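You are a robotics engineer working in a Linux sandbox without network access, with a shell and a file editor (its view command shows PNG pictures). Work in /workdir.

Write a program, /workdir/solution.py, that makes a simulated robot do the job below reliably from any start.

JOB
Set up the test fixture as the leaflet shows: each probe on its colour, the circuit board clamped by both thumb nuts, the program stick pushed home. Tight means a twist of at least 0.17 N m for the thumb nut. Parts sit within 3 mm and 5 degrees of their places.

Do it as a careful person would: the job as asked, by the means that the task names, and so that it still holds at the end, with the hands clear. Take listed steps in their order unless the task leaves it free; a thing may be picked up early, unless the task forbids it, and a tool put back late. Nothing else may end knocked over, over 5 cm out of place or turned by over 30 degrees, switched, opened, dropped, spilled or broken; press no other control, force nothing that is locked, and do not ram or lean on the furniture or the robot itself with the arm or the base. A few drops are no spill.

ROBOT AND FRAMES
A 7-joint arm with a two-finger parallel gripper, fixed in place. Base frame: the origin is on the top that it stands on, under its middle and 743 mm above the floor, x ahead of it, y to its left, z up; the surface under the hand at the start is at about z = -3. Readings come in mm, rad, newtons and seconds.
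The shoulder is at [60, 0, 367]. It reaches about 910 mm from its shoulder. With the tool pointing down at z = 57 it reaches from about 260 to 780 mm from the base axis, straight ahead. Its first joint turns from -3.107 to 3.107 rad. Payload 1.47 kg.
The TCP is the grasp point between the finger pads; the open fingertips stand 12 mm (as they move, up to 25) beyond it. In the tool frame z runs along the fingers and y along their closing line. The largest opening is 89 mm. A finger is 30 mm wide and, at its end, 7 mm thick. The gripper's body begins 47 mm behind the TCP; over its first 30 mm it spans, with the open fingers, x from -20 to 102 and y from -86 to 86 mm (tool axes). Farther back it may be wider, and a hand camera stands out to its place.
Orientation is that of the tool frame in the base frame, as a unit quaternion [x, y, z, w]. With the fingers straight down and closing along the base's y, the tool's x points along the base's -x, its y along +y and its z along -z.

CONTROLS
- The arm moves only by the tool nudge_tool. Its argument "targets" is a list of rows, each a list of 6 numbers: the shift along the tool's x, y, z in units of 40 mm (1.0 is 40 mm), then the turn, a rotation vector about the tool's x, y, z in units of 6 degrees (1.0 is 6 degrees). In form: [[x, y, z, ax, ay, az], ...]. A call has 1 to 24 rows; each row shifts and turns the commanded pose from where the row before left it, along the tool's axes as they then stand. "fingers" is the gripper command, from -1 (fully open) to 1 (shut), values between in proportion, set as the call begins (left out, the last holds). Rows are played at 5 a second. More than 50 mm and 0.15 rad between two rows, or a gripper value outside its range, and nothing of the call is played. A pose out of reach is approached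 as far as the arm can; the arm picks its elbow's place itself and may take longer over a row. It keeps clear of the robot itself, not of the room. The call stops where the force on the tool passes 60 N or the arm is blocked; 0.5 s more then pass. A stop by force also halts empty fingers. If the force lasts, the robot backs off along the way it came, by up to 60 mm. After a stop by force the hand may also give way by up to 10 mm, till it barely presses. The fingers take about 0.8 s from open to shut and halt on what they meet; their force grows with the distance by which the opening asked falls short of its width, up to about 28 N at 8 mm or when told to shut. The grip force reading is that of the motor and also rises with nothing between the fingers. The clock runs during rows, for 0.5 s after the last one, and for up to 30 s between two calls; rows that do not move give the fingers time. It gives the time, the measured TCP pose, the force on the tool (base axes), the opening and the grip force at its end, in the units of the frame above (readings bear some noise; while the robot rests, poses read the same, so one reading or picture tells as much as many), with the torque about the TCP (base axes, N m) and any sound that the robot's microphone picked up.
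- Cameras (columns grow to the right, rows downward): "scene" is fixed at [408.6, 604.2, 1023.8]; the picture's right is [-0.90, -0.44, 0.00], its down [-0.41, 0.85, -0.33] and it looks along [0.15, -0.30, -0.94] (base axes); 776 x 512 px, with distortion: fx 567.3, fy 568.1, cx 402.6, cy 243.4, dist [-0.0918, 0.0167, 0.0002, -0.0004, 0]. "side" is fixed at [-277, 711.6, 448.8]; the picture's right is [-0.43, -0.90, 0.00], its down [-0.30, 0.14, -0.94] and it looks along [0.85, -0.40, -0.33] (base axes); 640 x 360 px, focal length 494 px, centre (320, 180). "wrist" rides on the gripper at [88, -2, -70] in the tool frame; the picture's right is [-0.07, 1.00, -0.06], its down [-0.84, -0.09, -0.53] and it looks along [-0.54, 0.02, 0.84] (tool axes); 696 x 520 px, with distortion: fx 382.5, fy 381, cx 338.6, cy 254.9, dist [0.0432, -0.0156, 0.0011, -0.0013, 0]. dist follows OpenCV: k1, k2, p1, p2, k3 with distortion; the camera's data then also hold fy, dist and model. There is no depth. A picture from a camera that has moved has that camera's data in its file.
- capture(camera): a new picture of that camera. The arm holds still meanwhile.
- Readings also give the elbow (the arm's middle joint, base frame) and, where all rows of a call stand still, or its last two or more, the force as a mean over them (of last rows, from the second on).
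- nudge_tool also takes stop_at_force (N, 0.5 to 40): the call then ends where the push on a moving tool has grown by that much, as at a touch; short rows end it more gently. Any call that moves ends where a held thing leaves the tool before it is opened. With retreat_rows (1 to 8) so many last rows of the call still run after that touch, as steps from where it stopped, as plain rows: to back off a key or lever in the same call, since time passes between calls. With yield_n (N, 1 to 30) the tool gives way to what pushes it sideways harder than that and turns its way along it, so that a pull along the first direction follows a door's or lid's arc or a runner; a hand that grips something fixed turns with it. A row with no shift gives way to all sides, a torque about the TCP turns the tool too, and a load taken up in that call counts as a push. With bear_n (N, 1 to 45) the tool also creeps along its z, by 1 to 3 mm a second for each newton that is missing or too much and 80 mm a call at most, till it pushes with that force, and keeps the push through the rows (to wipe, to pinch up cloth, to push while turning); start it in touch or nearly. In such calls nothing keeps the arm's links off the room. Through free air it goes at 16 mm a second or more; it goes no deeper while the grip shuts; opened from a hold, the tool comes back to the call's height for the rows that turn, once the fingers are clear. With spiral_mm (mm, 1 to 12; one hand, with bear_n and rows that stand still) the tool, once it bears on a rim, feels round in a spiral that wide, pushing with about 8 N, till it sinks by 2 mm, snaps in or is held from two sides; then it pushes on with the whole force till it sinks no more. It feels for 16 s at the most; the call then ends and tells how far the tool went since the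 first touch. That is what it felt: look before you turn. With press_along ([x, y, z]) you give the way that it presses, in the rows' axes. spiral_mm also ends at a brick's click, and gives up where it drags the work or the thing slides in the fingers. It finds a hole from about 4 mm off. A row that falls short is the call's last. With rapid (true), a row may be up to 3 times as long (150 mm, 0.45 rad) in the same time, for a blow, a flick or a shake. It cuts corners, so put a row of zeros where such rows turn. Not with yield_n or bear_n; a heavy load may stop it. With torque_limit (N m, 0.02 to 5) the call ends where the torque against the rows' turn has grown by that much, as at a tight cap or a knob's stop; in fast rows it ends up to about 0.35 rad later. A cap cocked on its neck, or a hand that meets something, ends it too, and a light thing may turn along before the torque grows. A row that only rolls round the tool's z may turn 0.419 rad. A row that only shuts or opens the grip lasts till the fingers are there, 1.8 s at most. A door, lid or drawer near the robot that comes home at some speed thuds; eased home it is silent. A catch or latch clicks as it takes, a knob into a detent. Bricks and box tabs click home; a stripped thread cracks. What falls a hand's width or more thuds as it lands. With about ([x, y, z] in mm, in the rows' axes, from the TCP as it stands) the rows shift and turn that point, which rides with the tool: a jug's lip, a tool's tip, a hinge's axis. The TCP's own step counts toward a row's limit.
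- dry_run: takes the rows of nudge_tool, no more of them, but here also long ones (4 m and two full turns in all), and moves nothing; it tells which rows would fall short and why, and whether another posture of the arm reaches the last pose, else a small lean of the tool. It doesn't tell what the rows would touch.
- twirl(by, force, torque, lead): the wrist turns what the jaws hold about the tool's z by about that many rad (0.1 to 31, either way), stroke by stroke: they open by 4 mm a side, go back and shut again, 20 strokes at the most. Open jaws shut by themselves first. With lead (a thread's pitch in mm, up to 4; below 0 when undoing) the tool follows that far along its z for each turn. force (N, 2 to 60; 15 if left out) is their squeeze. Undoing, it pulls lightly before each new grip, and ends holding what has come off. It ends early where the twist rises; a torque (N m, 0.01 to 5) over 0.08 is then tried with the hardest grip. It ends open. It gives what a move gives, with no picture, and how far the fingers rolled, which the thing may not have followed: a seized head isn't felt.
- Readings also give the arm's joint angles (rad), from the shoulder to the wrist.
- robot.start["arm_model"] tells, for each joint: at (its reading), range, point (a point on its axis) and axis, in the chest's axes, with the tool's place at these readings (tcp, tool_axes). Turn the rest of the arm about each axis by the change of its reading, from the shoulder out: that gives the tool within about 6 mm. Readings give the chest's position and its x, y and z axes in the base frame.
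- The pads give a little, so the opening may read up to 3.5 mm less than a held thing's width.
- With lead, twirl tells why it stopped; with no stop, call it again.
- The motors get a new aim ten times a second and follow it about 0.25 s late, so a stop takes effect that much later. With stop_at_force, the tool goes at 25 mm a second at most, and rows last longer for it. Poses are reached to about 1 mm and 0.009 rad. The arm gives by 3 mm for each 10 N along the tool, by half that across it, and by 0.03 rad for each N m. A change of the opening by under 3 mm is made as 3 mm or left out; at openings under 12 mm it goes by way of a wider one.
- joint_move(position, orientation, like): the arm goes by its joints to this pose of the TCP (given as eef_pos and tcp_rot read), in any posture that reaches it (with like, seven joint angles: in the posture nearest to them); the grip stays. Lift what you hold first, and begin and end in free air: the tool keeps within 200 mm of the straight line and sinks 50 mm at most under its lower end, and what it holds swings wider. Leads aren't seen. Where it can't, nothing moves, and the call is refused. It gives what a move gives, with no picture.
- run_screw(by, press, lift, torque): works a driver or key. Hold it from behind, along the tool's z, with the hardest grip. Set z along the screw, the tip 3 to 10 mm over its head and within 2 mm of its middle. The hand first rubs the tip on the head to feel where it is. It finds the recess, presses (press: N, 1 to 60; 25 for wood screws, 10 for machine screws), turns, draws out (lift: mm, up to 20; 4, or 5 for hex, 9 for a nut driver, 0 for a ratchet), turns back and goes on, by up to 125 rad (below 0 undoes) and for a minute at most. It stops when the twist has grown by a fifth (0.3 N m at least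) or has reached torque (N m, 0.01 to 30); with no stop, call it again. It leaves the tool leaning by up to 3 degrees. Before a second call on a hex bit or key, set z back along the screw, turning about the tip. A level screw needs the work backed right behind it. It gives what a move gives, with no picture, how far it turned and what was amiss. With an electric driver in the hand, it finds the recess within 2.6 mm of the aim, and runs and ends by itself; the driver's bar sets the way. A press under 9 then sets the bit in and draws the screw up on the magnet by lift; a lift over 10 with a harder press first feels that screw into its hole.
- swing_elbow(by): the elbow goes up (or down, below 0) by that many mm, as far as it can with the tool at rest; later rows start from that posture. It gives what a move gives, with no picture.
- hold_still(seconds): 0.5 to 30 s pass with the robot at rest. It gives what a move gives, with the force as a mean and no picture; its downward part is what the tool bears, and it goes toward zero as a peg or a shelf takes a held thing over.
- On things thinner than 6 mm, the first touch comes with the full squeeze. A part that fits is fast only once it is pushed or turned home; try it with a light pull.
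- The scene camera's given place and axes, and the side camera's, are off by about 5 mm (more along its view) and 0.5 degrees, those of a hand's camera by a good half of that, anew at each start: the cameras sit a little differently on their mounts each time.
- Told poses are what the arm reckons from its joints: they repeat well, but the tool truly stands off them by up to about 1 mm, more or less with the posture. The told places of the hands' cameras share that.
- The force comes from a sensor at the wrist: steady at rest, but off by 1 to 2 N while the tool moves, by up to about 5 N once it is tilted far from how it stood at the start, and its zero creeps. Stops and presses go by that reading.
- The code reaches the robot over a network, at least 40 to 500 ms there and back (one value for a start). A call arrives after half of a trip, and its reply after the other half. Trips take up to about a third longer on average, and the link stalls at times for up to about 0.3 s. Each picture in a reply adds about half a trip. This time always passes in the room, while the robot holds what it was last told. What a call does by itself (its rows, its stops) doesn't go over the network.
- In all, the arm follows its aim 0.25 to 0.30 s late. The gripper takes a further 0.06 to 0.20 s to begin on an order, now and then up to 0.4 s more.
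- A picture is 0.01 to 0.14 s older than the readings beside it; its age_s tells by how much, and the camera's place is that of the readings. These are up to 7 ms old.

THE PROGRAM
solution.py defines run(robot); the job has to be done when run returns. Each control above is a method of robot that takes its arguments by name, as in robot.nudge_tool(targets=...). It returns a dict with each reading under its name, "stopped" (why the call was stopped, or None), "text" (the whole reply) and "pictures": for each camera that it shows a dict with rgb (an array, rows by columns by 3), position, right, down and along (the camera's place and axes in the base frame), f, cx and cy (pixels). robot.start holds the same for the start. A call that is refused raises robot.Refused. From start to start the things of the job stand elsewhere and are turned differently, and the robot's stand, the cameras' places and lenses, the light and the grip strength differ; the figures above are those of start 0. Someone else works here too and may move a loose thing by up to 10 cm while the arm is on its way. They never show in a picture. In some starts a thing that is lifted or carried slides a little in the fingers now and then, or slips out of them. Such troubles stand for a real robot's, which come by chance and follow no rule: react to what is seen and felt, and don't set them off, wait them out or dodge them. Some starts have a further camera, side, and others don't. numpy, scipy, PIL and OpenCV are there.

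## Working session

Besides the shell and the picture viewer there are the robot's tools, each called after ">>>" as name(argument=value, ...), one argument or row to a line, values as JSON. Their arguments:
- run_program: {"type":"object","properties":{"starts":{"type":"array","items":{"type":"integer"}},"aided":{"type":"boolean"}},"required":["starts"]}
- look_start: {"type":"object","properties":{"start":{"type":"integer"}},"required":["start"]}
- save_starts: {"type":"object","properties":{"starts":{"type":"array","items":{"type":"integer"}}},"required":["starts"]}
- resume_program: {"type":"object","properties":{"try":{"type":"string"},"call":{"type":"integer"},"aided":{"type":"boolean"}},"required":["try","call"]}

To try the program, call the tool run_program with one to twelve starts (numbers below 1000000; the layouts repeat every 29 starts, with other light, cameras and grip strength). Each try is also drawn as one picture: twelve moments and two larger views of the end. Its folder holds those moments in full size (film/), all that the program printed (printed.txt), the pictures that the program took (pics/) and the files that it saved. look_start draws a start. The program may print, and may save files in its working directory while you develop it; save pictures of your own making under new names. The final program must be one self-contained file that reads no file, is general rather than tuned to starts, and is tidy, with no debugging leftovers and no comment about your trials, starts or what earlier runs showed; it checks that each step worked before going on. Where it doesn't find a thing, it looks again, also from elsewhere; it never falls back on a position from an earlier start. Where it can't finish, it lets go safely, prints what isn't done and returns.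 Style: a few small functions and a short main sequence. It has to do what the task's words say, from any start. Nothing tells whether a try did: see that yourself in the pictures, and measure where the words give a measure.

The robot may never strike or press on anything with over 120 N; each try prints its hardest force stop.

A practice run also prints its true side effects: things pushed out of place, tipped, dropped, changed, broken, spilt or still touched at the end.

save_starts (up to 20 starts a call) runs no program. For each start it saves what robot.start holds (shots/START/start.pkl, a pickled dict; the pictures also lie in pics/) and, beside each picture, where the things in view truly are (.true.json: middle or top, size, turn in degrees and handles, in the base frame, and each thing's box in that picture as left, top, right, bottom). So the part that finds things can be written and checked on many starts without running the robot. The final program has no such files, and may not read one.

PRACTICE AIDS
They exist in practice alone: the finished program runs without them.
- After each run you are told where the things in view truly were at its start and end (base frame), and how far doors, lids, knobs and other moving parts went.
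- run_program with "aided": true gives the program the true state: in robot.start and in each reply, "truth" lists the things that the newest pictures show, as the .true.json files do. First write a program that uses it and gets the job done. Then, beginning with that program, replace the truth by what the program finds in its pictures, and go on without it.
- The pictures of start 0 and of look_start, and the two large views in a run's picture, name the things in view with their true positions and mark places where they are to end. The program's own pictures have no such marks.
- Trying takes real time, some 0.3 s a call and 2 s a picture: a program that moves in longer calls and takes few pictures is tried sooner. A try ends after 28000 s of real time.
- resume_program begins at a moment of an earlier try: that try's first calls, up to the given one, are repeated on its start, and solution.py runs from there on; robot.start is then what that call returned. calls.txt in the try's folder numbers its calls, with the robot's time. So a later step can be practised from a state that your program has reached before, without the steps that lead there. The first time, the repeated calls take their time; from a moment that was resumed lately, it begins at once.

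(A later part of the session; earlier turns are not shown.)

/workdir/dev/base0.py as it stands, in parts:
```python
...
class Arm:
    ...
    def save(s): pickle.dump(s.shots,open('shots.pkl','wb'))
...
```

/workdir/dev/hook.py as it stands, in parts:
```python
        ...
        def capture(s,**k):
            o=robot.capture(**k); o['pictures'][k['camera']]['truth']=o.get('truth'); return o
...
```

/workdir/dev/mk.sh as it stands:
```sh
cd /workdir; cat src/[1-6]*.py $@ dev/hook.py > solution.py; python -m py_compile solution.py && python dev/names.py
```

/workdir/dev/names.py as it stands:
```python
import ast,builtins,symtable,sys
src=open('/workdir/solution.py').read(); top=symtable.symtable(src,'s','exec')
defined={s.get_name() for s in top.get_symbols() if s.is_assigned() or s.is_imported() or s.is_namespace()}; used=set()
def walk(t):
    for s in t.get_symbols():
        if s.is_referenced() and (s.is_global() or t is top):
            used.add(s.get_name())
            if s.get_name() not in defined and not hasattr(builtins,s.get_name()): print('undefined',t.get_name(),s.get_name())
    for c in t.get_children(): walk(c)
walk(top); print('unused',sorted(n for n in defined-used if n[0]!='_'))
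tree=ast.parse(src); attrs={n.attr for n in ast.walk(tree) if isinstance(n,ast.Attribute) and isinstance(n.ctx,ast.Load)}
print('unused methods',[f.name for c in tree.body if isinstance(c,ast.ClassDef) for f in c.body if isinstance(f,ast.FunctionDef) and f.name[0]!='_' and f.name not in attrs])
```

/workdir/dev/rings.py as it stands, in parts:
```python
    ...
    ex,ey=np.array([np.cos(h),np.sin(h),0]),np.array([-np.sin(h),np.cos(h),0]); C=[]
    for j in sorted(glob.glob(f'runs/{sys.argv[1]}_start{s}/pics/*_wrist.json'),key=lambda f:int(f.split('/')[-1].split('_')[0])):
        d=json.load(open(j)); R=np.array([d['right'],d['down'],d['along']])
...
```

>>> resume_program(
  try="053_start1069",
  call=817,
  aided=true,
)

```text
start 1069: the program ran to its end; ended at 1551 s after 15 calls; force stops 2, the hardest at 122 N; side effects: program key is still touched; picture: runs/054_start1069/film.png
truly, at the start (base frame, mm): red probe middle [737.0, 176.0, 20.0], turned -175.0 degrees; yellow probe middle [691.0, 176.0, 20.0], turned -42.0 degrees; blue probe middle [644.0, 225.0, 20.0], turned 96.0 degrees; blue probe middle [783.0, 177.0, 20.0], turned 162.0 degrees; red probe middle [690.0, 226.0, 20.0], turned 167.0 degrees; yellow probe middle [726.0, 251.0, 18.0], turned -65.0 degrees; locating pin middle [782.0, 227.0, 24.0], turned -41.0 degrees; locating pin middle [645.0, 175.0, 24.0], turned -2.0 degrees; spacer sleeve middle [565.0, 244.0, 9.0], turned -63.0 degrees; spacer sleeve middle [403.0, -31.0, 9.0], turned 104.0 degrees; carrier plate middle [716.0, 35.0, 17.0], turned 150.0 degrees; circuit board middle [241.0, 34.0, 21.0], turned -1.0 degrees; clamp bridge middle [238.0, 131.0, 15.0], turned 7.0 degrees; thumb nut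 middle [365.0, 259.0, 10.0], turned 163.0 degrees; thumb nut middle [336.0, 183.0, 10.0], turned 27.0 degrees; program stick middle [284.0, 195.0, 8.0], turned 138.0 degrees
truly, at the end (base frame, mm): red probe middle [478.0, 62.0, 30.0], turned 175.0 degrees; yellow probe middle [479.0, 33.0, 30.0], turned -7.0 degrees; blue probe middle [451.0, 32.0, 30.0], turned 96.0 degrees; blue probe middle [506.0, 63.0, 30.0], turned 173.0 degrees; red probe middle [506.0, 33.0, 30.0], turned 144.0 degrees; yellow probe middle [450.0, 62.0, 30.0], turned -82.0 degrees; locating pin middle [433.0, 38.0, 34.0], turned -85.0 degrees; locating pin middle [527.0, 67.0, 34.0], turned 49.0 degrees; spacer sleeve middle [546.0, 48.0, 33.0], turned -114.0 degrees; spacer sleeve middle [410.0, 47.0, 33.0], turned 94.0 degrees; carrier plate middle [478.0, 47.0, 43.0], turned -179.0 degrees; circuit board middle [479.0, 47.0, 51.0], turned -180.0 degrees; clamp bridge middle [479.0, 47.0, 60.0], turned 1.0 degrees; thumb nut middle [546.0, 48.0, 80.0], turned -111.0 degrees; thumb nut middle [410.0, 47.0, 80.0], turned 56.0 degrees; program stick middle [415.0, 101.0, 46.0], turned 0.0 degrees
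ce': [0.9, 0.8, -0.3], 'mean force': None, 'moment': [-0.12, 0.09, -0.09], 'width': 20.1, 'heard': None, 'stopped': None} [([417.0, 101.0, 54.0], 0)]
{'clock': 1539.8, 'eef_pos': [416.5, 124.1, 71.1], 'wrist_force': [0.9, 0.6, -0.4], 'mean force': None, 'moment': [-0.12, 0.09, -0.09], 'width': 20.1, 'heard': None, 'stopped': None} [([417.0, 101.0, 51.0], 0)]
{'clock': 1540.9, 'eef_pos': [417.9, 124.4, 68.8], 'wrist_force': [0.8, 0.3, -0.2], 'mean force': None, 'moment': [-0.07, 0.08, -0.08], 'width': 20.1, 'heard': None, 'stopped': None} [([418.0, 101.0, 48.0], 0)]
{'clock': 1542.0, 'eef_pos': [417.3, 124.3, 68.3], 'wrist_force': [1.3, 0.5, 5.0], 'mean force': None, 'moment': [-0.21, 0.05, -0.09], 'width': 20.1, 'heard': None, 'stopped': None} [([417.0, 101.0, 48.0], 0)]
{'clock': 1543.1, 'eef_pos': [417.3, 124.6, 68.2], 'wrist_force': [-0.9, 0.5, 11.4], 'mean force': None, 'moment': [-0.38, 0.05, -0.07], 'width': 20.1, 'heard': None, 'stopped': None} [([417.0, 101.0, 48.0], 0)]
{'clock': 1544.3, 'eef_pos': [417.5, 125.0, 68.0], 'wrist_force': [-2.7, -0.1, 20.0], 'mean force': None, 'moment': [-0.54, 0.14, -0.19], 'width': 20.1, 'heard': None, 'stopped': None} [([417.0, 101.0, 48.0], 1)]
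{'clock': 1545.5, 'eef_pos': [417.4, 125.1, 67.9], 'wrist_force': [-0.7, 0.0, 24.3], 'mean force': None, 'moment': [-0.69, 0.13, -0.11], 'width': 20.1, 'heard': None, 'stopped': None} [([417.0, 102.0, 48.0], 1)]
{'clock': 1546.6, 'eef_pos': [417.3, 124.9, 66.6], 'wrist_force': [-1.7, 1.0, 27.3], 'mean force': None, 'moment': [-0.66, 0.14, -0.12], 'width': 20.1, 'heard': None, 'stopped': None} [([417.0, 101.0, 48.0], 1)]
{'clock': 1547.8, 'eef_pos': [417.1, 125.0, 64.5], 'wrist_force': [-0.4, 1.2, 27.0], 'mean force': None, 'moment': [-0.68, 0.09, -0.07], 'width': 20.1, 'heard': None, 'stopped': None} [([417.0, 101.0, 48.0], 1)]
relax
{'clock': 1548.9, 'eef_pos': [415.1, 124.2, 63.2], 'wrist_force': [3.2, 1.8, 2.0], 'mean force': None, 'moment': [-0.12, -0.01, -0.03], 'width': 20.1, 'heard': None, 'stopped': None} [([415.0, 101.0, 46.0], 2)]
{'clock': 1550.1, 'eef_pos': [415.0, 124.1, 63.2], 'wrist_force': [4.3, 0.9, -0.4], 'mean force': None, 'moment': [-0.1, -0.05, 0.01], 'width': 20.1, 'heard': None, 'stopped': None} [([415.0, 101.0, 46.0], 2)]
{'clock': 1551.2, 'eef_pos': [415.2, 124.1, 63.2], 'wrist_force': [3.0, 2.3, 0.0], 'mean force': None, 'moment': [-0.05, 0.01, -0.04], 'width': 20.1, 'heard': None, 'stopped': None} [([415.0, 101.0, 46.0], 2)]
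real 77 cpu 0 MB 98
```

```bash
cd /workdir; sh dev/mk.sh; head -80 runs/053_start1069/calls.txt | awk '{printf "%s %s %s; ", $1,$2,$4}'; python - <<'EOF'
L=[l.split() for l in open('/workdir/runs/053_start1069/calls.txt')]
t=[float(l[1]) for l in L]
for i in range(1,len(L)):
    if L[i][3]=='joint_move' and t[i]-t[i-1]>4 and L[i-1][3]!='capture': print(L[i],round(t[i]-t[i-1],1))
print([l for l in L if l[3] not in ('joint_move','nudge_tool','hold_still','capture','twirl')])
EOF
```

```text
unused []
unused methods []
1 1.6 nudge_tool; 2 2.0 capture; 3 6.2 joint_move; 4 7.5 hold_still; 5 7.9 capture; 6 11.3 joint_move; 7 13.1 joint_move; 8 14.5 hold_still; 9 14.9 capture; 10 17.3 joint_move; 11 18.6 hold_still; 12 18.9 capture; 13 20.7 joint_move; 14 22.1 hold_still; 15 22.4 capture; 16 25.1 joint_move; 17 27.4 joint_move; 18 28.8 hold_still; 19 29.1 capture; 20 31.1 joint_move; 21 32.9 joint_move; 22 34.5 joint_move; 23 35.9 hold_still; 24 36.3 capture; 25 38.4 joint_move; 26 39.7 hold_still; 27 40.1 capture; 28 42.9 joint_move; 29 44.2 hold_still; 30 44.6 capture; 31 47.0 joint_move; 32 50.1 joint_move; 33 51.4 hold_still; 34 51.8 capture; 35 53.9 joint_move; 36 55.2 hold_still; 37 55.6 capture; 38 58.1 joint_move; 39 59.5 hold_still; 40 59.8 capture; 41 62.0 joint_move; 42 63.4 hold_still; 43 63.8 capture; 44 65.8 joint_move; 45 68.7 joint_move; 46 70.6 joint_move; 47 71.9 hold_still; 48 72.2 capture; 49 74.4 joint_move; 50 76.1 joint_move; 51 77.8 joint_move; 52 79.4 joint_move; 53 80.8 hold_still; 54 81.1 capture; 55 84.0 joint_move; 56 86.6 joint_move; 57 87.9 hold_still; 58 88.3 capture; 59 90.9 joint_move; 60 93.7 joint_move; 61 95.0 hold_still; 62 95.4 capture; 63 127.3 nudge_tool; 64 129.5 joint_move; 65 131.5 joint_move; 66 132.9 hold_still; 67 133.2 capture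; 68 135.0 joint_move; 69 136.3 hold_still; 70 136.7 capture; 71 138.6 nudge_tool; 72 140.7 nudge_tool; 73 141.8 nudge_tool; 74 142.9 nudge_tool; 75 144.1 nudge_tool; 76 145.6 nudge_tool; 77 147.3 nudge_tool; 78 148.5 nudge_tool; 79 149.7 joint_move; 80 151.7 joint_move; ['670', '1108.1', 's', 'joint_move'] 6.1
['730', '1319.0', 's', 'joint_move'] 6.2
[]
```

View /workdir/runs/053_start1069/film.png

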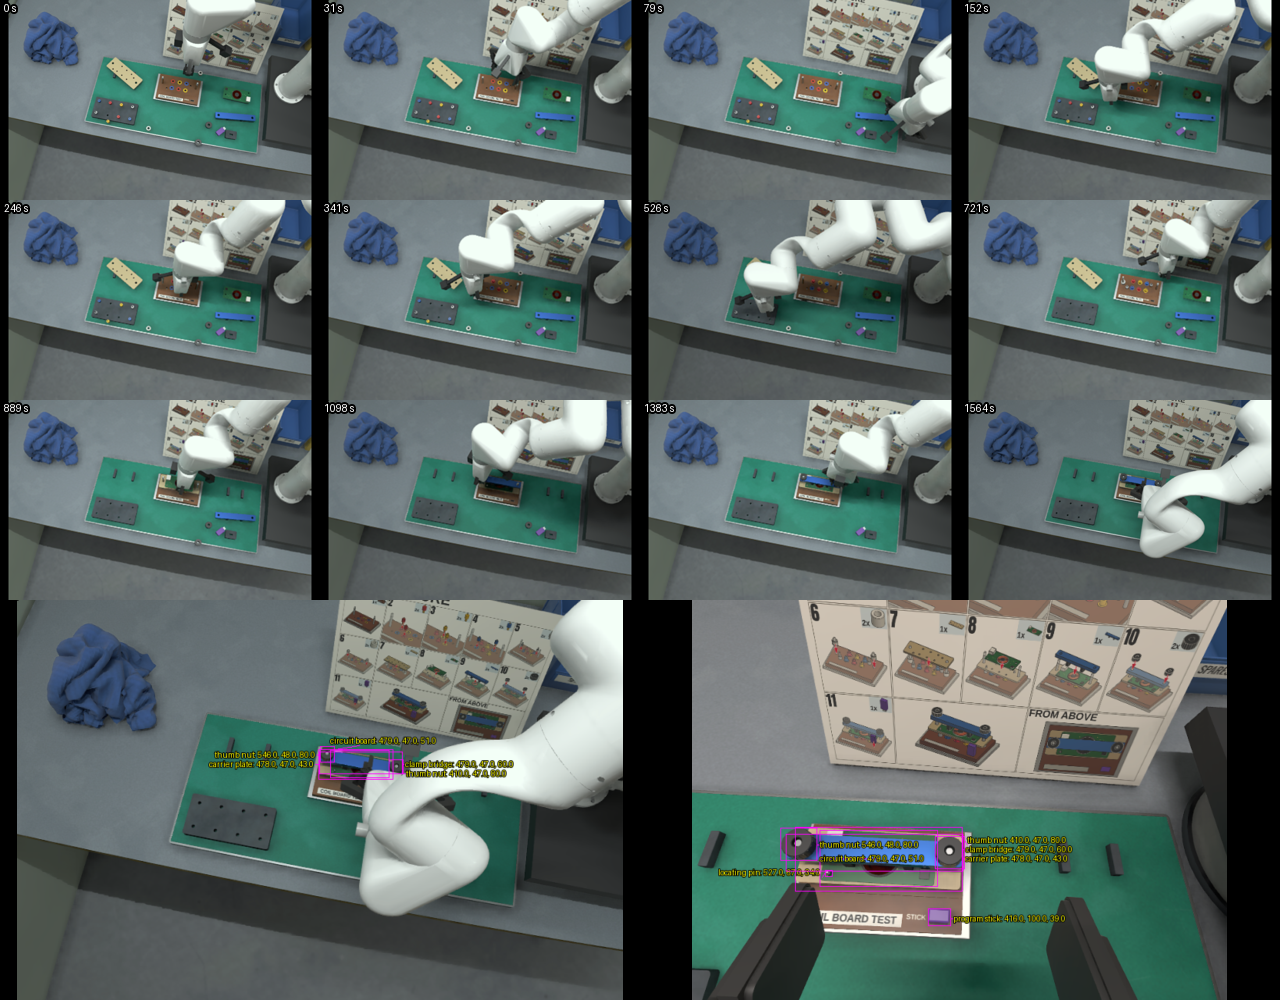

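```bash
cd /workdir; sh dev/mk.sh; tail -5 solution.py
```

```text
unused []
unused methods []
    return arm,b
_S=[]
_persist=persist
def persist(arm,bench,*a):
    _S.append(_state(arm,bench)); return _persist(arm,bench,*a)
```

>>> run_program(
  starts=[1069],
  aided=true,
)

```text
start 1069: the program ran to its end; ended at 1676 s after 884 calls; force stops 0; side effects: none; picture: runs/055_start1069/film.png
truly, at the start (base frame, mm): red probe middle [737.0, 176.0, 20.0], turned -175.0 degrees; yellow probe middle [691.0, 176.0, 20.0], turned -42.0 degrees; blue probe middle [644.0, 225.0, 20.0], turned 96.0 degrees; blue probe middle [783.0, 177.0, 20.0], turned 162.0 degrees; red probe middle [690.0, 226.0, 20.0], turned 167.0 degrees; yellow probe middle [726.0, 251.0, 18.0], turned -65.0 degrees; locating pin middle [782.0, 227.0, 24.0], turned -41.0 degrees; locating pin middle [645.0, 175.0, 24.0], turned -2.0 degrees; spacer sleeve middle [565.0, 244.0, 9.0], turned -63.0 degrees; spacer sleeve middle [403.0, -31.0, 9.0], turned 104.0 degrees; carrier plate middle [716.0, 35.0, 17.0], turned 150.0 degrees; circuit board middle [241.0, 34.0, 21.0], turned -1.0 degrees; clamp bridge middle [238.0, 131.0, 15.0], turned 7.0 degrees; thumb nut middle [365.0, 259.0, 10.0], turned 163.0 degrees; thumb nut middle [336.0, 183.0, 10.0], turned 27.0 degrees; program stick middle [284.0, 195.0, 8.0], turned 138.0 degrees
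truly, at the end (base frame, mm): red probe middle [479.0, 63.0, 30.0], turned -177.0 degrees; yellow probe middle [478.0, 33.0, 30.0], turned -13.0 degrees; blue probe middle [451.0, 32.0, 30.0], turned 105.0 degrees; blue probe middle [507.0, 63.0, 30.0], turned 172.0 degrees; red probe middle [507.0, 33.0, 30.0], turned 144.0 degrees; yellow probe middle [451.0, 63.0, 30.0], turned 46.0 degrees; locating pin middle [433.0, 38.0, 34.0], turned -72.0 degrees; locating pin middle [527.0, 67.0, 34.0], turned 49.0 degrees; spacer sleeve middle [547.0, 49.0, 33.0], turned -111.0 degrees; spacer sleeve middle [410.0, 47.0, 33.0], turned 96.0 degrees; carrier plate middle [479.0, 48.0, 43.0], turned -179.0 degrees; circuit board middle [479.0, 47.0, 51.0], turned -179.0 degrees; clamp bridge middle [479.0, 48.0, 60.0], turned 1.0 degrees; thumb nut middle [411.0, 47.0, 80.0], turned 165.0 degrees; thumb nut middle [547.0, 49.0, 80.0], turned 131.0 degrees; program stick middle [416.0, 100.0, 39.0], turned 0.0 degrees
Setback: the hand met something on its way down
Setback: the thumb nut did not come up freely
Setback: the thumb nut is not where it was seen
The fixture is set up.
real 2361 cpu 143 MB 580
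```

```bash
cd /workdir; cat runs/055_start1069/log.txt | cut -c1-900
```

```text
[18] == red probe 0.52 True 86.10 | seen (-0.5 -0.1 0.1 0 0 0) 0.52 0.50 | deeper (0.2 -0.1 0.5) | grip 12.10 (0 0.1 0.1) | weight 0.03 | hold (-0.2 0.1 -0.1) (0 0 0) 0.32 (0 0.7 0) (-1.4 3.2 0.1) 0.38 | fixture (0.1 -0.1 0.1 -0.1) 0.65 | place 0.01 0.00 | press (-0.3 -0.5 6.7) (0.6 0.3 0.4) | down (0 -0.3 0) (-0.9 0.3 2.5) | inspect (0.4 0.7 -0.7 0 0 0) 0.54
[24] == red probe 0.91 True 172.70 | seen (-0.2 0.2 -0.5 0 0 0) 0.53 0.51 | deeper (-0.3 0.3 0.4) | grip 12.10 (0.1 0.2 0.1) | weight 0.08 | hold (-0.1 0.2 -0.1) (0.1 -0.1 0) 0.34 (0 0.6 -0.3) (0.3 -0.1 0.1) 0.38 | fixture (-0.1 0.1 0 0) 0.67 | place 0.01 0.00 | press (0.1 -0.2 6.8) (-0.1 0.3 -0.1) | down (0.3 0 -0.3) (-1.4 0.2 3.2) | inspect (-0.4 0.4 -0.3 0 0 0) 0.54
[30] == yellow probe 0.92 True 224.80 | seen (-0.5 0.1 0.3 0 0 0) 0.53 0.53 | deeper (0.3 -0.4 0.6) | grip 12.10 (-0.1 0 0.1) | weight -0.02 | hold (0.1 0.2 0) (0 -0.2 0) 0.43 (0.1 0.4 -0.1) (0.3 -1.6 0.1) 0.45 | fixture (0.1 -0.2 -0.1 0) 0.67 | place 0.09 0.00 | press (0.1 0.3 6.7) (1.3 0.5 0.1) | down (0.3 0.4 0.4) (-1.3 -0.1 4.3) | inspect (0.2 0.2 0.4 0 0 0) 0.63
[36] == yellow probe 1.26 True 284.10 | seen (-0.3 -0.6 -2.5 0 0 0) 0.60 0.54 | met (0.1 0.2 0.9) (0.3 0.4 0.8) (1 5 0) stopped in row 6: the force on the tool  (0.4 1.2 0 1 0 0.8 0)
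[38] !! the hand met something on its way down
[38] == yellow probe 3.45 True 304.10 | seen (0.2 -0.3 -0.1 0 0 0) 0.46 0.46 | deeper (-0.2 0.3 -0.2) | grip 12.10 (-0.1 0.1 -0.1) | weight 0.06 | hold (-0.1 0.3 -0.1) (-0.1 0.1 0) 0.39 (0 0.6 -0.1) (1.5 -0.1 0.2) 0.40 | fixture (0.1 0.1 -0.2 0) 0.64 | place 0.03 0.00 | press (0.3 -0.4 7.1) (-1.7 -0.3 -0.5) | down (0.2 -0.3 0) (-1.6 -0.2 2.5) | inspect (-0.8 0 0.2 0 0 0) 0.47
[44] == blue probe 2.34 True 358.00 | seen (-0.3 -0.2 -0.1 0 0 0) 0.55 0.46 | deeper (0.6 0.2 -0.9) | grip 11.60 (0.2 0 0.1) | weight -0.02 | hold (0 0.1 0) (0 -0.1 0) 0.35 (0 0.5 0) (-0.5 1 -0.4) 0.40 | fixture (0 0 0.2 0) 0.65 | place 0.91 0.16 | press (0.1 -0.4 6.2) (0 -0.1 0.1) | down (0.1 -0.2 0.3) (0.1 0 0.1) | inspect (-0.6 0.4 0.9 0 0 0) 0.56
[50] == blue probe 2.76 True 415.30 | seen (-0.2 0.2 -0.6 0 0 0) 0.62 0.49 | deeper (0.1 -0.1 -0.3) | grip 12.10 (-0.1 0.1 0.3) | weight 0.24 | hold (-0.1 0.4 0) (0 -0.3 0) 0.41 (0.1 0.5 -0.3) (0 -1.1 -0.1) 0.42 | fixture (-0.2 0.2 0 0) 0.65 | place 0.75 0.00 | press (0.3 -0.5 6.8) (0.1 0.1 -0.4) | down (0.4 -0.4 -0.4) (-0.2 0 2.4) | inspect (-0.3 0.5 0 0 0 0) 0.56
[56] == locating pin 4.07 True 472.00 | seen (0.1 -0.2 -0.9 0 0 0) 0.46 0.37 | deeper (0.3 -0.2 0.4) | grip 12.10 (-0.1 -0.2 0) | weight 0.19 | hold (-0.2 0.3 -0.1) (-0.1 -0.2 0) 0.41 (0 0.5 -0.9) (0.6 -2.3 -0.2) 0.45 | fixture (0.2 -0.2 0 0) 0.61 | place 2.35 0.00 | press (0.1 0.1 6.9) (-0.6 0.3 -0.2) | down (-0.1 0.1 -0.6) (-0.9 0.3 3) | inspect (-0.1 0.5 -1 0 0 0) 0.53
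[62] == locating pin 7.41 True 532.80 | seen (-0.4 0 -0.9 0 0 0) 0.63 0.50 | deeper (0.4 0.3 -0.2) | grip 12.10 (0 -0.1 0) | weight -0.56 | hold (0 0.3 0) (0 0 0) 0.39 (0.2 0.4 -0.2) (0 -0.2 -0.1) 0.39 | fixture (-0.1 0.4 0 0) 0.67 | place 8.81 3.00 | press (0 -0.1 7.1) (-0.2 -0.2 0) | down (0.2 0.1 2.4) (-0.3 -0.4 0) | inspect (-0.2 0 -1.4 0 0 0) 0.62
[68] == spacer sleeve 1.22 True 606.90 | seen (-0.4 -0.4 0.1 0 0 0) 0.75 0.68 | deeper (0.1 -0.3 -0.4) | grip 18.00 (0 0 -0.1) | weight -0.24 | hold (0 0.4 0.1) (-0.1 0.1 0) 0.43 (-0.1 0.5 0.3) (-1 1.8 -0.1) 0.45 | fixture (-0.1 -0.2 -0.2 0) 0.60 | place 0.76 0.00 | press (0.2 0.2 51.9) (0.3 0 -0.2) | down (0.1 0.3 46.4) (0.4 -0.2 0.7) | press (0.6 0.2 46.4) (-2 0.3 11.3) | spiral (0.8 -0.6 1.2) | press (0.9 -0.4 0.2) (0.3 0.1 -0.1) | inspect (-0.9 0.4 1 0 0 0) 0.62
[74] == spacer sleeve 1.31 True 678.30 | seen (0.2 0.1 0 0 0 0) 0.74 0.67 | deeper (0.5 0 0.3) | grip 18.00 (0.1 -0.1 0) | weight -0.05 | hold (0 0.2 0.1) (0.1 -0.1 0) 0.40 (-0.1 0.4 0.1) (0.8 -2 0.2) 0.43 | fixture (0.1 0.1 0.5 0) 0.66 | place 0.71 0.00 | press (0 0.5 51.7) (0.1 -0.4 0.1) | down (0.4 0.5 -0.2) (-0.6 0 5.1) | inspect (0.3 -0.1 -0.3 0 0 0) 0.66
[80] == carrier plate 1.51 True 741.00 | seen (0.1 0.1 0 0 0 0) 0.80 0.81 | deeper (0.3 0 -0.3) | grip 55.60 (0.3 -0.1 0.1) | weight -1.56 | hold (0 0.5 0.2) (-0.1 0 -0.2) 0.67 (0 0.5 0.3) (0 0 -0.2) 0.67 | fixture (-0.1 -0.1 -0.1 0.1) 0.67 | place 0.71 0.00 | press (-0.5 0 37.9) (-0.2 -0.2 0.2) | down (-0.5 0 -0.5) (-0.6 -0.4 4.3) | inspect (0.2 -0.2 -0.3 0 0 -0.1) 0.71
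[86] == circuit board 8.67 True 799.90 | seen (-0.1 0 -0.3 0 0 -0.1) 0.55 0.53 | deeper (-0.1 0.4 0.3) | grip 51.70 (0.1 0.3 1.9) | weight -0.31 | hold (-0.3 0.5 -0.1) (-0.2 0.4 0.1) 0.54 (-0.2 0.7 -0.1) (-0.1 0.5 0.1) 0.55 | fixture (0 -0.2 0.2 -0.2) 0.54 | place 6.93 3.42 | press (-0.2 0 3.7) (-0.1 0.3 0.1) | inspect (-0.2 0.4 -0.5 0 0 -0.1) 0.60
[92] == clamp bridge 0.09 True 857.30 | seen (0.1 0.2 -0.6 0 0 0) 0.66 0.64 | deeper (0.1 0.2 -0.7) | grip 23.60 (-0.1 0 0.5) | weight -0.40 | hold (0.1 0.3 0) (-0.1 0.1 0.1) 0.65 (0 0.4 0.1) (-0.2 0 0) 0.67 | fixture (0.2 0.1 -0.4 0.1) 0.62 | place 0.01 0.00 | press (-0.5 0 15.2) (-0.3 -0.2 0.1) | down (0.3 0 -0.8) (-0.6 0 3.1) | inspect (-0.2 -0.1 -0.2 0 0 -0.2) 0.68
[98] == thumb nut 0.28 True 919.20 | seen (0.9 1.8 -0.9 5.4 -2.1 -0.4) 0.48 0.40 | deeper (-0.3 -0.3 0) | grip 0.00 (0.1 -0.2 0.1) | lift 0.00 (0.1 -0.2 0.1) None
[100] !! the thumb nut did not come up freely
[100] == thumb nut 0.29 True 938.40 | seen (0.3 0.2 -0.4 0 0 0) 0.55 0.52 | deeper (-0.6 0.4 -0.6) | grip 25.20 (0.2 0 0.2) | weight -0.21 | hold (-0.2 0.3 -0.1) (-0.2 0.4 0) 0.64 (-0.1 0.3 -0.2) (-0.6 0.9 -0.1) 0.65 | fixture (-0.1 -0.2 0.1 -0.1) 0.62 | place 0.89 0.00 | press (0.5 0.2 0.2) (-0.7 -0.4 -0.1) | pull 0.10 (6 0 -5.9) | nut (1.2 0.6 0) 0.51 | twirl 19.20  | nut (1.3 0.4 0) 0.48 | twirl 14.38  | inspect (-0.8 0.6 -0.6 0 0 0) 0.53 | fixture (-0.7 -0.4 -0.2 -0.4) 0.64
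[108] == thumb nut 0.28 True 1150.60 | seen (-1.8 2.4 1.9 0 0 0) 0.03 0.02 | seen (3 5.4 23.7 133.5 26.5 -11.3) 0.08 0.00
[110] !! the thumb nut is not where it was seen | swung None (0.8 -0.1 -0.1 2.7 0.1 -0.2 -0.1) (1.1 -0.1 -0.3 2.7 0.5 -0.2 -0.4) | fixture (-0.5 0.2 0.3 0.1) 0.63
[126] == thumb nut 0.22 True 1253.50 | seen (-0.2 -0.3 0.2 0 0 0) 0.56 0.50 | deeper (0.1 0.2 -0.3) | grip 26.00 (0.1 0.2 0.4) | weight 0.04 | hold (-0.1 0.3 0) (-0.4 0.3 0) 0.61 (-0.1 0.4 0) (-0.7 0.9 -0.3) 0.62 | fixture (0.2 0 -0.2 -0.1) 0.61 | place 0.19 0.00 | press (-0.2 0.3 0) (-0.9 0.2 -0.4) | pull 0.30 (3.9 0 -11.5) | nut (0.6 0.5 0) 0.52 | twirl 19.20  | nut (0.5 0.5 0) 0.48 | twirl 14.38  | inspect (-0.2 0.1 -0.3 0 0 0) 0.55 | nut (0.2 0 0) 0.48 | twirl 1.85 the twist at the wrist rose to the torqu | nut (0.5 -0.2 0) 0.46 | twirl 4.55 the twist at the wrist rose to the torqu | nut (0.8 -0.1 0) 0.51 | twirl 0.02 the twist at the wrist rose to the torqu
[137] == program stick 16.18 True 1582.10 | seen (0.4 -0.2 1.5 -0.4 0 0) 0.57 0.57 | deeper (-0.2 0.1 -1.3) | grip 20.10 (0.1 0 -0.2) | weight -0.23 | hold (0.2 0.1 0.2) (-0.1 0.1 0) 0.53 (-9.5 0.4 6.8) (-0.4 -5.7 0.1) 0.65 | fixture (0.1 0.8 0.3 0.1) 0.62 | place 1.81 0.00 | heard snap | press (0.2 0.6 2) (-1.9 -0.4 17.6) | inspect (-0.1 0.2 -1.7 0 0 -0.3) 0.69
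```

```bash
cd /workdir; cat runs/053_start1069/pics/897_wrist.json; ls runs/053_start1069/pics | grep json | tr '\n' ' ' | sed 's/_wrist.json//g'; echo; grep capture runs/053_start1069/calls.txt | awk '{printf "%s ", $1}'; ls runs/054_start1069; ls runs/054_start1069/pics | wc -l;  head -5 runs/054_start1069/calls.txt
```

```text
{"position": [413.6, 122.6, 199.8], "right": [-0.9979, -0.053, 0.0359], "down": [-0.0632, 0.9065, -0.4176], "along": [-0.0104, -0.419, -0.9079], "f": 392.5, "cx": 338.6, "cy": 262.6, "fy": 393.6, "dist": [0.0273, -0.0139, 0.0006, -0.0008, 0], "model": "radial", "age_s": 0.056}000_scene.json 000_side.json 000 002_scene.json 006 011 015 018 023 029 033 037 042 046 049 053 059 067 072 077 083 087 102 105 125 128 135 138 152 155 177 181 187 190 205 208 230 234 242 245 255 258 276 279 284 287 296 299 316 320 328 331 342 345 359 362 368 371 382 385 399 402 408 411 426 435 448 451 461 464 474 477 497 500 506 510 521 524 539 542 546 549 562 565 583 586 592 596 609 612 628 631 637 640 648 652 665 668 673 676 687 690 716 728 738 741 746 749 757 760 777 792 803 806 810 824 839 849 852 873 876 894 897 
2 5 9 12 15 19 24 27 30 34 37 40 43 48 54 58 62 67 70 83 86 103 106 112 115 127 130 150 153 159 162 175 178 198 202 209 212 221 224 241 244 248 251 260 263 279 282 290 293 303 306 319 322 328 331 341 344 357 360 366 369 383 391 404 407 416 419 429 432 451 454 460 463 474 477 491 494 498 501 513 516 534 537 542 546 559 562 577 580 586 589 597 600 613 616 621 624 634 637 663 674 683 686 691 694 702 705 721 735 745 748 752 766 780 790 793 814 817 834 837 calls.txt
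film
film.png
log.txt
pics
printed.txt
shots.pkl
solution.py
states.pkl
2
1 1.6 s nudge_tool
2 2.0 s capture
3 6.2 s joint_move
4 7.5 s hold_still
5 7.9 s capture
```

```bash
cd /workdir; python - <<'EOF'
L=[l.split() for l in open('/workdir/runs/053_start1069/calls.txt')]
t=[0]+[float(l[1]) for l in L]
s=''
for i,l in enumerate(L):
    k={'joint_move':'J','nudge_tool':'n','hold_still':'h','capture':'C','twirl':'TW'}[l[3]]
    if k=='h': continue
    if k=='C': s+=f' C[{l[0]}@{t[i+1]:.0f}]\n' if not s.rstrip().split('\n')[-1].count('n')==0 else f' C[{l[0]}]'
    else: s+=f' {k}{t[i+1]-t[i]:.1f}'
print(s)
EOF
cat src/5*travel* 2>/dev/null | head -0; ls src; grep -n "^def travel" -A48 src/*.py | cut -d- -f3- 
```

```text
 n1.6 C[2@2]
 J4.2 C[5] J3.4 J1.8 C[9] J2.4 C[12] J1.8 C[15] J2.7 J2.3 C[19] J2.0 J1.8 J1.6 C[24] J2.1 C[27] J2.8 C[30] J2.4 J3.1 C[34] J2.1 C[37] J2.5 C[40] J2.2 C[43] J2.0 J2.9 J1.9 C[48] J2.2 J1.7 J1.7 J1.6 C[54] J2.9 J2.6 C[58] J2.6 J2.8 C[62] n31.9 J2.2 J2.0 C[67@133]
 J1.8 C[70] n1.9 n2.1 n1.1 n1.1 n1.2 n1.5 n1.7 n1.2 J1.2 J2.0 J1.7 C[83@155]
 J2.5 C[86] n2.0 n1.2 n1.1 n1.1 n1.1 n1.2 n1.1 n1.1 n1.2 n1.9 n1.2 n1.9 n2.0 n1.8 J2.2 C[103@183]
 J1.6 C[106] n2.5 J1.4 J2.3 J1.2 C[112@196]
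 J1.9 C[115] n1.9 n2.1 n1.1 n1.1 n1.1 n1.5 n2.0 n1.1 J2.2 J2.0 C[127@217]
 J1.9 C[130] n2.1 n1.1 n1.2 n1.1 n1.1 n1.2 n1.1 n1.1 n1.2 n1.1 n1.2 n11.7 n1.7 n1.1 n1.3 n2.0 n1.9 J1.4 C[150@257]
 J1.7 C[153] n3.6 J1.4 J2.1 J1.2 C[159@271]
 J1.7 C[162] n1.9 n2.1 n1.2 n1.1 n1.2 n1.5 n1.7 n1.2 J1.2 J2.0 J1.9 C[175@293]
 J1.6 C[178] n2.1 n1.2 n1.1 n1.1 n1.2 n1.1 n1.2 n1.1 n1.1 n1.1 n9.8 n1.2 n1.1 n1.5 n2.0 n1.9 J1.3 J1.3 C[198@330]
 J1.5 J1.3 C[202] n2.5 J1.4 J2.4 J1.7 J1.3 C[209@346]
 J2.7 C[212] n1.8 n2.2 n1.5 n1.7 n1.3 J2.3 J2.0 C[221@365]
 J1.6 C[224] n2.1 n1.2 n1.1 n1.1 n1.2 n1.1 n1.1 n1.2 n1.2 n1.9 n1.1 n2.0 n1.7 n2.0 J1.4 C[241@391]
 J1.6 C[244] n3.8 J2.0 C[248@402]
 J1.6 C[251] n1.9 n1.9 n1.7 n1.9 n1.2 J1.9 J1.8 C[260@419]
 J1.5 C[263] n2.1 n1.1 n1.3 n1.1 n1.1 n1.1 n1.1 n1.1 n1.1 n2.0 n1.3 n3.2 n1.9 J1.4 C[279@445]
 J1.5 C[282] n3.1 n1.7 J1.4 J1.7 J1.9 J1.2 C[290@461]
 J2.0 C[293] n1.9 n2.2 n1.1 n1.7 n1.9 n1.2 J2.4 J2.1 C[303@481]
 J1.9 C[306] n2.1 n1.1 n1.1 n1.2 n1.1 n1.1 n1.9 n1.9 n3.0 n2.0 J1.7 C[319@504]
 J1.7 C[322] n6.8 n1.7 J1.9 J1.2 C[328@521]
 J1.8 C[331] n1.8 n2.1 n1.6 n1.9 n1.1 J1.4 J1.7 J1.9 C[341@540]
 J1.7 C[344] n2.2 n1.1 n1.2 n1.1 n1.1 n1.1 n2.0 n1.5 n3.4 n2.0 J2.1 C[357@564]
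 J1.6 C[360] n5.9 n1.8 J1.5 J1.8 C[366@580]
 J2.1 C[369] n1.9 n2.2 n1.1 n1.1 n1.1 n1.6 n1.9 n1.2 J2.1 J1.9 J1.8 J1.8 C[383@605]
 J1.7 J1.4 J1.7 J1.7 J1.7 J1.7 C[391] n2.6 n1.1 n1.1 n1.1 n1.2 n1.1 n1.5 n1.4 n2.2 n1.7 J2.0 C[404@636]
 J1.7 C[407] n3.2 J2.0 J1.8 J1.9 J2.1 J2.0 J1.2 C[416@655]
 J1.7 C[419] n1.9 n2.0 n1.1 n1.1 n1.1 n1.5 n2.0 J2.0 C[429@673]
 J1.7 C[432] n2.2 n1.2 n1.1 n1.1 n1.2 n1.1 n1.1 n1.2 n1.1 n5.7 n2.2 n1.1 n1.1 n1.4 n2.1 n2.0 J1.4 C[451@707]
 J1.6 C[454] n2.3 J1.5 J2.2 J1.2 C[460@719]
 J1.7 C[463] n1.9 n2.3 n1.1 n1.1 n1.1 n2.0 n1.9 J1.3 J1.7 C[474@739]
 J2.4 C[477] n1.9 n1.1 n1.2 n1.1 n1.1 n5.8 n2.3 n1.2 n1.3 n2.2 n1.9 J1.6 C[491@767]
 J2.5 C[494] J3.5 J1.8 C[498] J1.6 C[501] n1.9 n2.1 n1.1 n1.1 n1.2 n2.1 n2.0 n1.3 J2.7 J1.7 C[513@801]
 J2.4 C[516] n1.9 n1.1 n1.1 n1.2 n1.1 n1.1 n1.1 n1.2 n1.1 n5.4 n1.2 n1.1 n1.3 n1.8 n1.5 J2.4 C[534@832]
 J1.9 C[537] n6.0 J1.8 J1.6 C[542@847]
 J1.8 J1.4 C[546] n2.1 n2.1 n1.2 n1.1 n1.2 n2.1 n1.9 J2.4 J2.6 J3.0 J1.1 C[559@875]
 J1.6 C[562] n4.6 n1.1 n1.2 n1.1 n1.1 n1.1 n1.2 n1.1 n1.1 n1.9 n1.4 n1.6 J1.5 C[577@900]
 J1.6 C[580] n3.6 J1.4 J3.2 J3.1 C[586@916]
 J2.1 C[589] n1.7 n2.2 n1.5 n1.9 n2.4 J2.7 C[597@934]
 J1.6 C[600] n2.7 n1.2 n1.1 n1.1 n1.1 n1.1 n3.0 n1.3 n2.1 n1.8 J1.5 C[613@957]
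 J1.9 C[616] n2.9 J1.9 J1.2 C[621@968]
 J1.7 C[624] n2.1 n2.1 n1.2 n1.1 n1.1 n1.5 n1.9 J2.8 C[634@987]
 J1.7 C[637] n2.5 n1.2 n1.1 n1.1 n1.2 n1.1 n1.1 n1.1 n1.1 n1.2 n5.3 n1.1 n1.1 n1.2 n1.1 n1.7 n1.2 n1.1 n1.1 n1.7 n2.0 n1.3 n1.9 J2.5 C[663@1029]
 n1.8 n1.6 n1.1 TW64.4 n1.8 n1.9 J6.1 J2.7 J1.2 C[674@1114]
 n1.8 n1.7 TW52.5 n1.8 J2.9 n1.8 J1.5 C[683@1179]
 J1.6 C[686] n2.5 J1.6 J1.5 C[691@1190]
 J1.8 C[694] n2.1 n1.9 n1.7 n1.9 J1.3 J3.0 C[702@1207]
 J1.6 C[705] n2.3 n1.2 n1.1 n1.1 n1.2 n5.3 n1.1 n1.7 n1.2 n1.1 n1.5 n1.8 n1.5 J2.6 C[721@1237]
 n1.8 n1.1 n1.1 n1.2 n1.8 TW65.2 n1.7 n1.9 J6.2 J2.7 J1.3 J1.2 C[735@1326]
 n1.8 n1.8 TW53.2 n1.8 n1.9 J3.2 n1.8 J1.4 C[745@1394]
 J1.8 C[748] n2.1 J1.4 C[752@1403]
 n1.8 n1.1 n1.1 n1.1 n1.6 n1.1 n1.2 n1.1 TW16.6 n1.7 J2.9 J1.8 C[766@1438]
 n1.8 n1.2 n1.1 n1.1 n1.8 n1.1 n1.2 n1.1 TW14.6 n1.7 J1.5 J1.7 C[780@1470]
 n1.7 n1.5 TW12.1 n1.7 J1.2 n3.8 J1.6 J1.5 C[790@1496]
 J1.5 C[793] n1.8 n2.3 n1.2 n1.1 n1.1 n1.1 n1.2 n1.2 n1.6 n1.9 n1.2 J1.4 J1.6 J1.8 J1.8 J2.4 J1.6 J1.5 J1.2 C[814@1530]
 J1.8 C[817] n2.1 n1.1 n1.1 n1.2 n1.1 n1.1 n1.2 n1.1 n1.2 n1.1 n1.1 n1.8 n2.5 n1.9 J1.6 C[834@1557]
 J1.8 C[837] n3.0
10_geom.py
20_parts.py
30_vision.py
40_arm.py
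45_plan.py
50_bench.py
55_find.py
58_choose.py
60_work.py
65_steps.py
src/45_plan.py:96:def travel(arm, terrain, target):
    """Rises into free air and goes to a pose, or to free air over it: by the joints or else straight."""
    points = carried_points(arm)
    twisted = abs(arm.joints[2]) > 0.5      # the hand then dips as the elbow comes back from the side
    for _ in range(2):
        if (lift := terrain.above(arm.tool, points, 70 if twisted else 12)[2, 3] - arm.height) > 3:
            arm.rise(lift, 12)
    way = route(arm, terrain, arm.tool, terrain.above(target, points))
    if not way or any(arm.swing(stop, joints) and arm.glide(stop) for stop, joints in way):
        terrain.shunned.append(target)
        raise Blocked("there is no clear way for the arm")


def approach(arm, target):
    """Goes the last stretch straight and by feel, then trims what is left of the error."""
    if arm.go(target, 5, stop_at_force=7):
        note("met", (arm.tool - target)[:3, 3], arm.force, np.array(arm.reply["moment"]) * 100, str(arm.reply["stopped"])[:40], arm.joints)
        raise Setback("the hand met something on its way down")
    for _ in range(3):
        error = (target - arm.tool)[:3, 3]
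        if norm(error * [1, 1, 0.5]) > 0.45:
            arm.go(shifted(arm.aim, 0.7 * error))


# ---------------------------------------------------------------- choosing a grip

GAPS = [(16, 0), (7, 1.5)]      # how much wider than a part the jaws may open, and the cost of that


Grip = namedtuple("Grip", "cost tool width group")      # the tool in a part's frame; a group's grips are much alike


def handle_grips(kind, number, handle):
    """The grips that hold a part well enough by one of its handles."""
    corners = np.vstack([kind.shape.solids[index].corners for index in handle.solids]) @ handle.turn[:3, :3]
    middle, (length, width, height) = (corners.min(0) + corners.max(0)) / 2, np.ptp(corners, axis=0).round(1)
    frame = handle.turn @ pose(middle * [1, 1, 0])
    half, tip = 0 if kind.symmetry > 2 else length / 2, fingertip(width)
    face = np.array(list(itertools.product(np.linspace(-half, half, 1 + int(half)), [0],
                                           middle[2] + np.linspace(-height, height, 12) / 2)))
    choices = np.array(list(itertools.product(
        (0, 180)[:1 + (kind.symmetry == 1)], range(-180, 180, 5), range(len(handle.lows)), range(-44, 45))))
    side, tilt, rank, ahead = choices.T
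    tools = twist(np.outer(side, np.eye(6)[5])) @ twist(np.outer(-tilt, np.eye(6)[4])) @ hand(tip * UP, 0)
    tools[:, 0, 3] += ahead
    tools[:, 2, 3] += np.take(handle.lows, rank) + 15 * abs(np.sin(np.radians(tilt)))
    hold = np.array([np.clip(np.minimum(15 - abs(on_pad[:, 0]), tip - on_pad[:, 2]) / 4, 0, 1).mean()
                     for on_pad in (carry(back, face) for back in inv(tools))])
    hold /= hold[tilt == 0].max()
```

```bash
cd /workdir; python - <<'EOF'
from PIL import Image
a=[Image.open(f'runs/053_start1069/film/{n}.png') for n in ('06_526s','09_1098s')]
print(a[0].size)
W=Image.new('RGB',(a[0].width*2,a[0].height))
for i,x in enumerate(a): W.paste(x,(i*x.width,0))
W.save('tmp/f1069.png')
EOF
```

```text
(640, 400)
```

View /workdir/tmp/f1069.png

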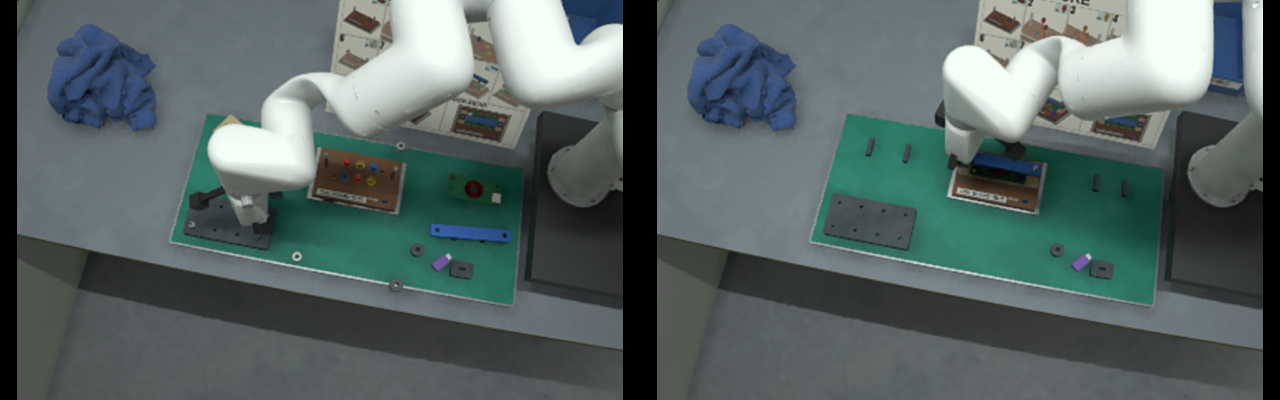

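```bash
cd /workdir; sed -n '140,144p;187,191p' runs/053_start1069/calls.txt; cat > tmp/exp12.py <<'EOF'

def run(robot):
    print(robot.start['text'][:900])
    robot.capture(camera='wrist')
EOF
sh dev/mk.sh tmp/exp12.py
```

```text
140 233.1 s nudge_tool
141 234.3 s nudge_tool
142 246.0 s nudge_tool
143 247.7 s nudge_tool
144 248.8 s nudge_tool
187 307.2 s nudge_tool
188 308.3 s nudge_tool
189 318.1 s nudge_tool
190 319.3 s nudge_tool
191 320.4 s nudge_tool
unused []
unused methods []
```

>>> resume_program(
  try="053_start1069",
  call=189,
  aided=true,
)

```text
start 1069: the program ran to its end; ended at 319 s after 1 calls; force stops 2, the hardest at 122 N; side effects: fixture base is still touched; probe is still touched; picture: runs/056_start1069/film.png
truly, at the start (base frame, mm): red probe middle [737.0, 176.0, 20.0], turned -175.0 degrees; yellow probe middle [691.0, 176.0, 20.0], turned -42.0 degrees; blue probe middle [644.0, 225.0, 20.0], turned 96.0 degrees; blue probe middle [783.0, 177.0, 20.0], turned 162.0 degrees; red probe middle [690.0, 226.0, 20.0], turned 167.0 degrees; yellow probe middle [726.0, 251.0, 18.0], turned -65.0 degrees; locating pin middle [782.0, 227.0, 24.0], turned -41.0 degrees; locating pin middle [645.0, 175.0, 24.0], turned -2.0 degrees; spacer sleeve middle [565.0, 244.0, 9.0], turned -63.0 degrees; spacer sleeve middle [403.0, -31.0, 9.0], turned 104.0 degrees; carrier plate middle [716.0, 35.0, 17.0], turned 150.0 degrees; circuit board middle [241.0, 34.0, 21.0], turned -1.0 degrees; clamp bridge middle [238.0, 131.0, 15.0], turned 7.0 degrees; thumb nut middle [365.0, 259.0, 10.0], turned 163.0 degrees; thumb nut middle [336.0, 183.0, 10.0], turned 27.0 degrees; program stick middle [284.0, 195.0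, 8.0], turned 138.0 degrees
truly, at the end (base frame, mm): red probe middle [479.0, 64.0, 30.0], turned 176.0 degrees; yellow probe middle [480.0, 34.0, 30.0], turned -8.0 degrees; blue probe middle [644.0, 225.0, 20.0], turned 96.0 degrees; blue probe middle [783.0, 177.0, 20.0], turned 162.0 degrees; red probe middle [507.0, 34.0, 30.0], turned 144.0 degrees; yellow probe middle [726.0, 251.0, 18.0], turned -65.0 degrees; locating pin middle [782.0, 227.0, 24.0], turned -41.0 degrees; locating pin middle [645.0, 175.0, 24.0], turned -2.0 degrees; spacer sleeve middle [565.0, 244.0, 9.0], turned -63.0 degrees; spacer sleeve middle [404.0, -31.0, 9.0], turned 104.0 degrees; carrier plate middle [716.0, 35.0, 17.0], turned 150.0 degrees; circuit board middle [241.0, 34.0, 21.0], turned -1.0 degrees; clamp bridge middle [238.0, 131.0, 15.0], turned 7.0 degrees; thumb nut middle [366.0, 259.0, 10.0], turned 163.0 degrees; thumb nut middle [336.0, 183.0, 10.0], turned 27.0 degrees; program stick middle [284.0, 195.0, 8.0], turned 138.0 degrees
clock: 318.1
eef_pos: [472.7, 28.2, 51.9]
tcp_rot: [0.934, 0.356, -0.001, 0.003]
wrist_force: [-0.3, 0.0, 1.0]
mean force: [-2.17, -1.75, 7.53]
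moment: [0.01, -0.03, 0.0]
width: 11.6
grasp_force: 27.7
joint angles: [0.042, 0.445, 0.021, 2.433, -0.054, 0.265, -0.614]
elbow: [232.9, 8.1, 609.1]
joints allow a turn about the tool's z of: [4.538, -3.142]
the tool went since the first touch: [-0.6, 0.2, 0.3]
chest position: [-0.2, 0.2, 367.0]
chest axes: [[1.0, 0.0, 0.0002], [0.0, 1.0, 0.0], [-0.0002, 0.0, 1.0]]
stops so far: 2, the hardest at 122 N
stopped in row 4: the force on the tool passed its limit at 122 N (the readings are from after the stop); the commanded pose is now the measured one
real 2 cpu 0 MB 98
```

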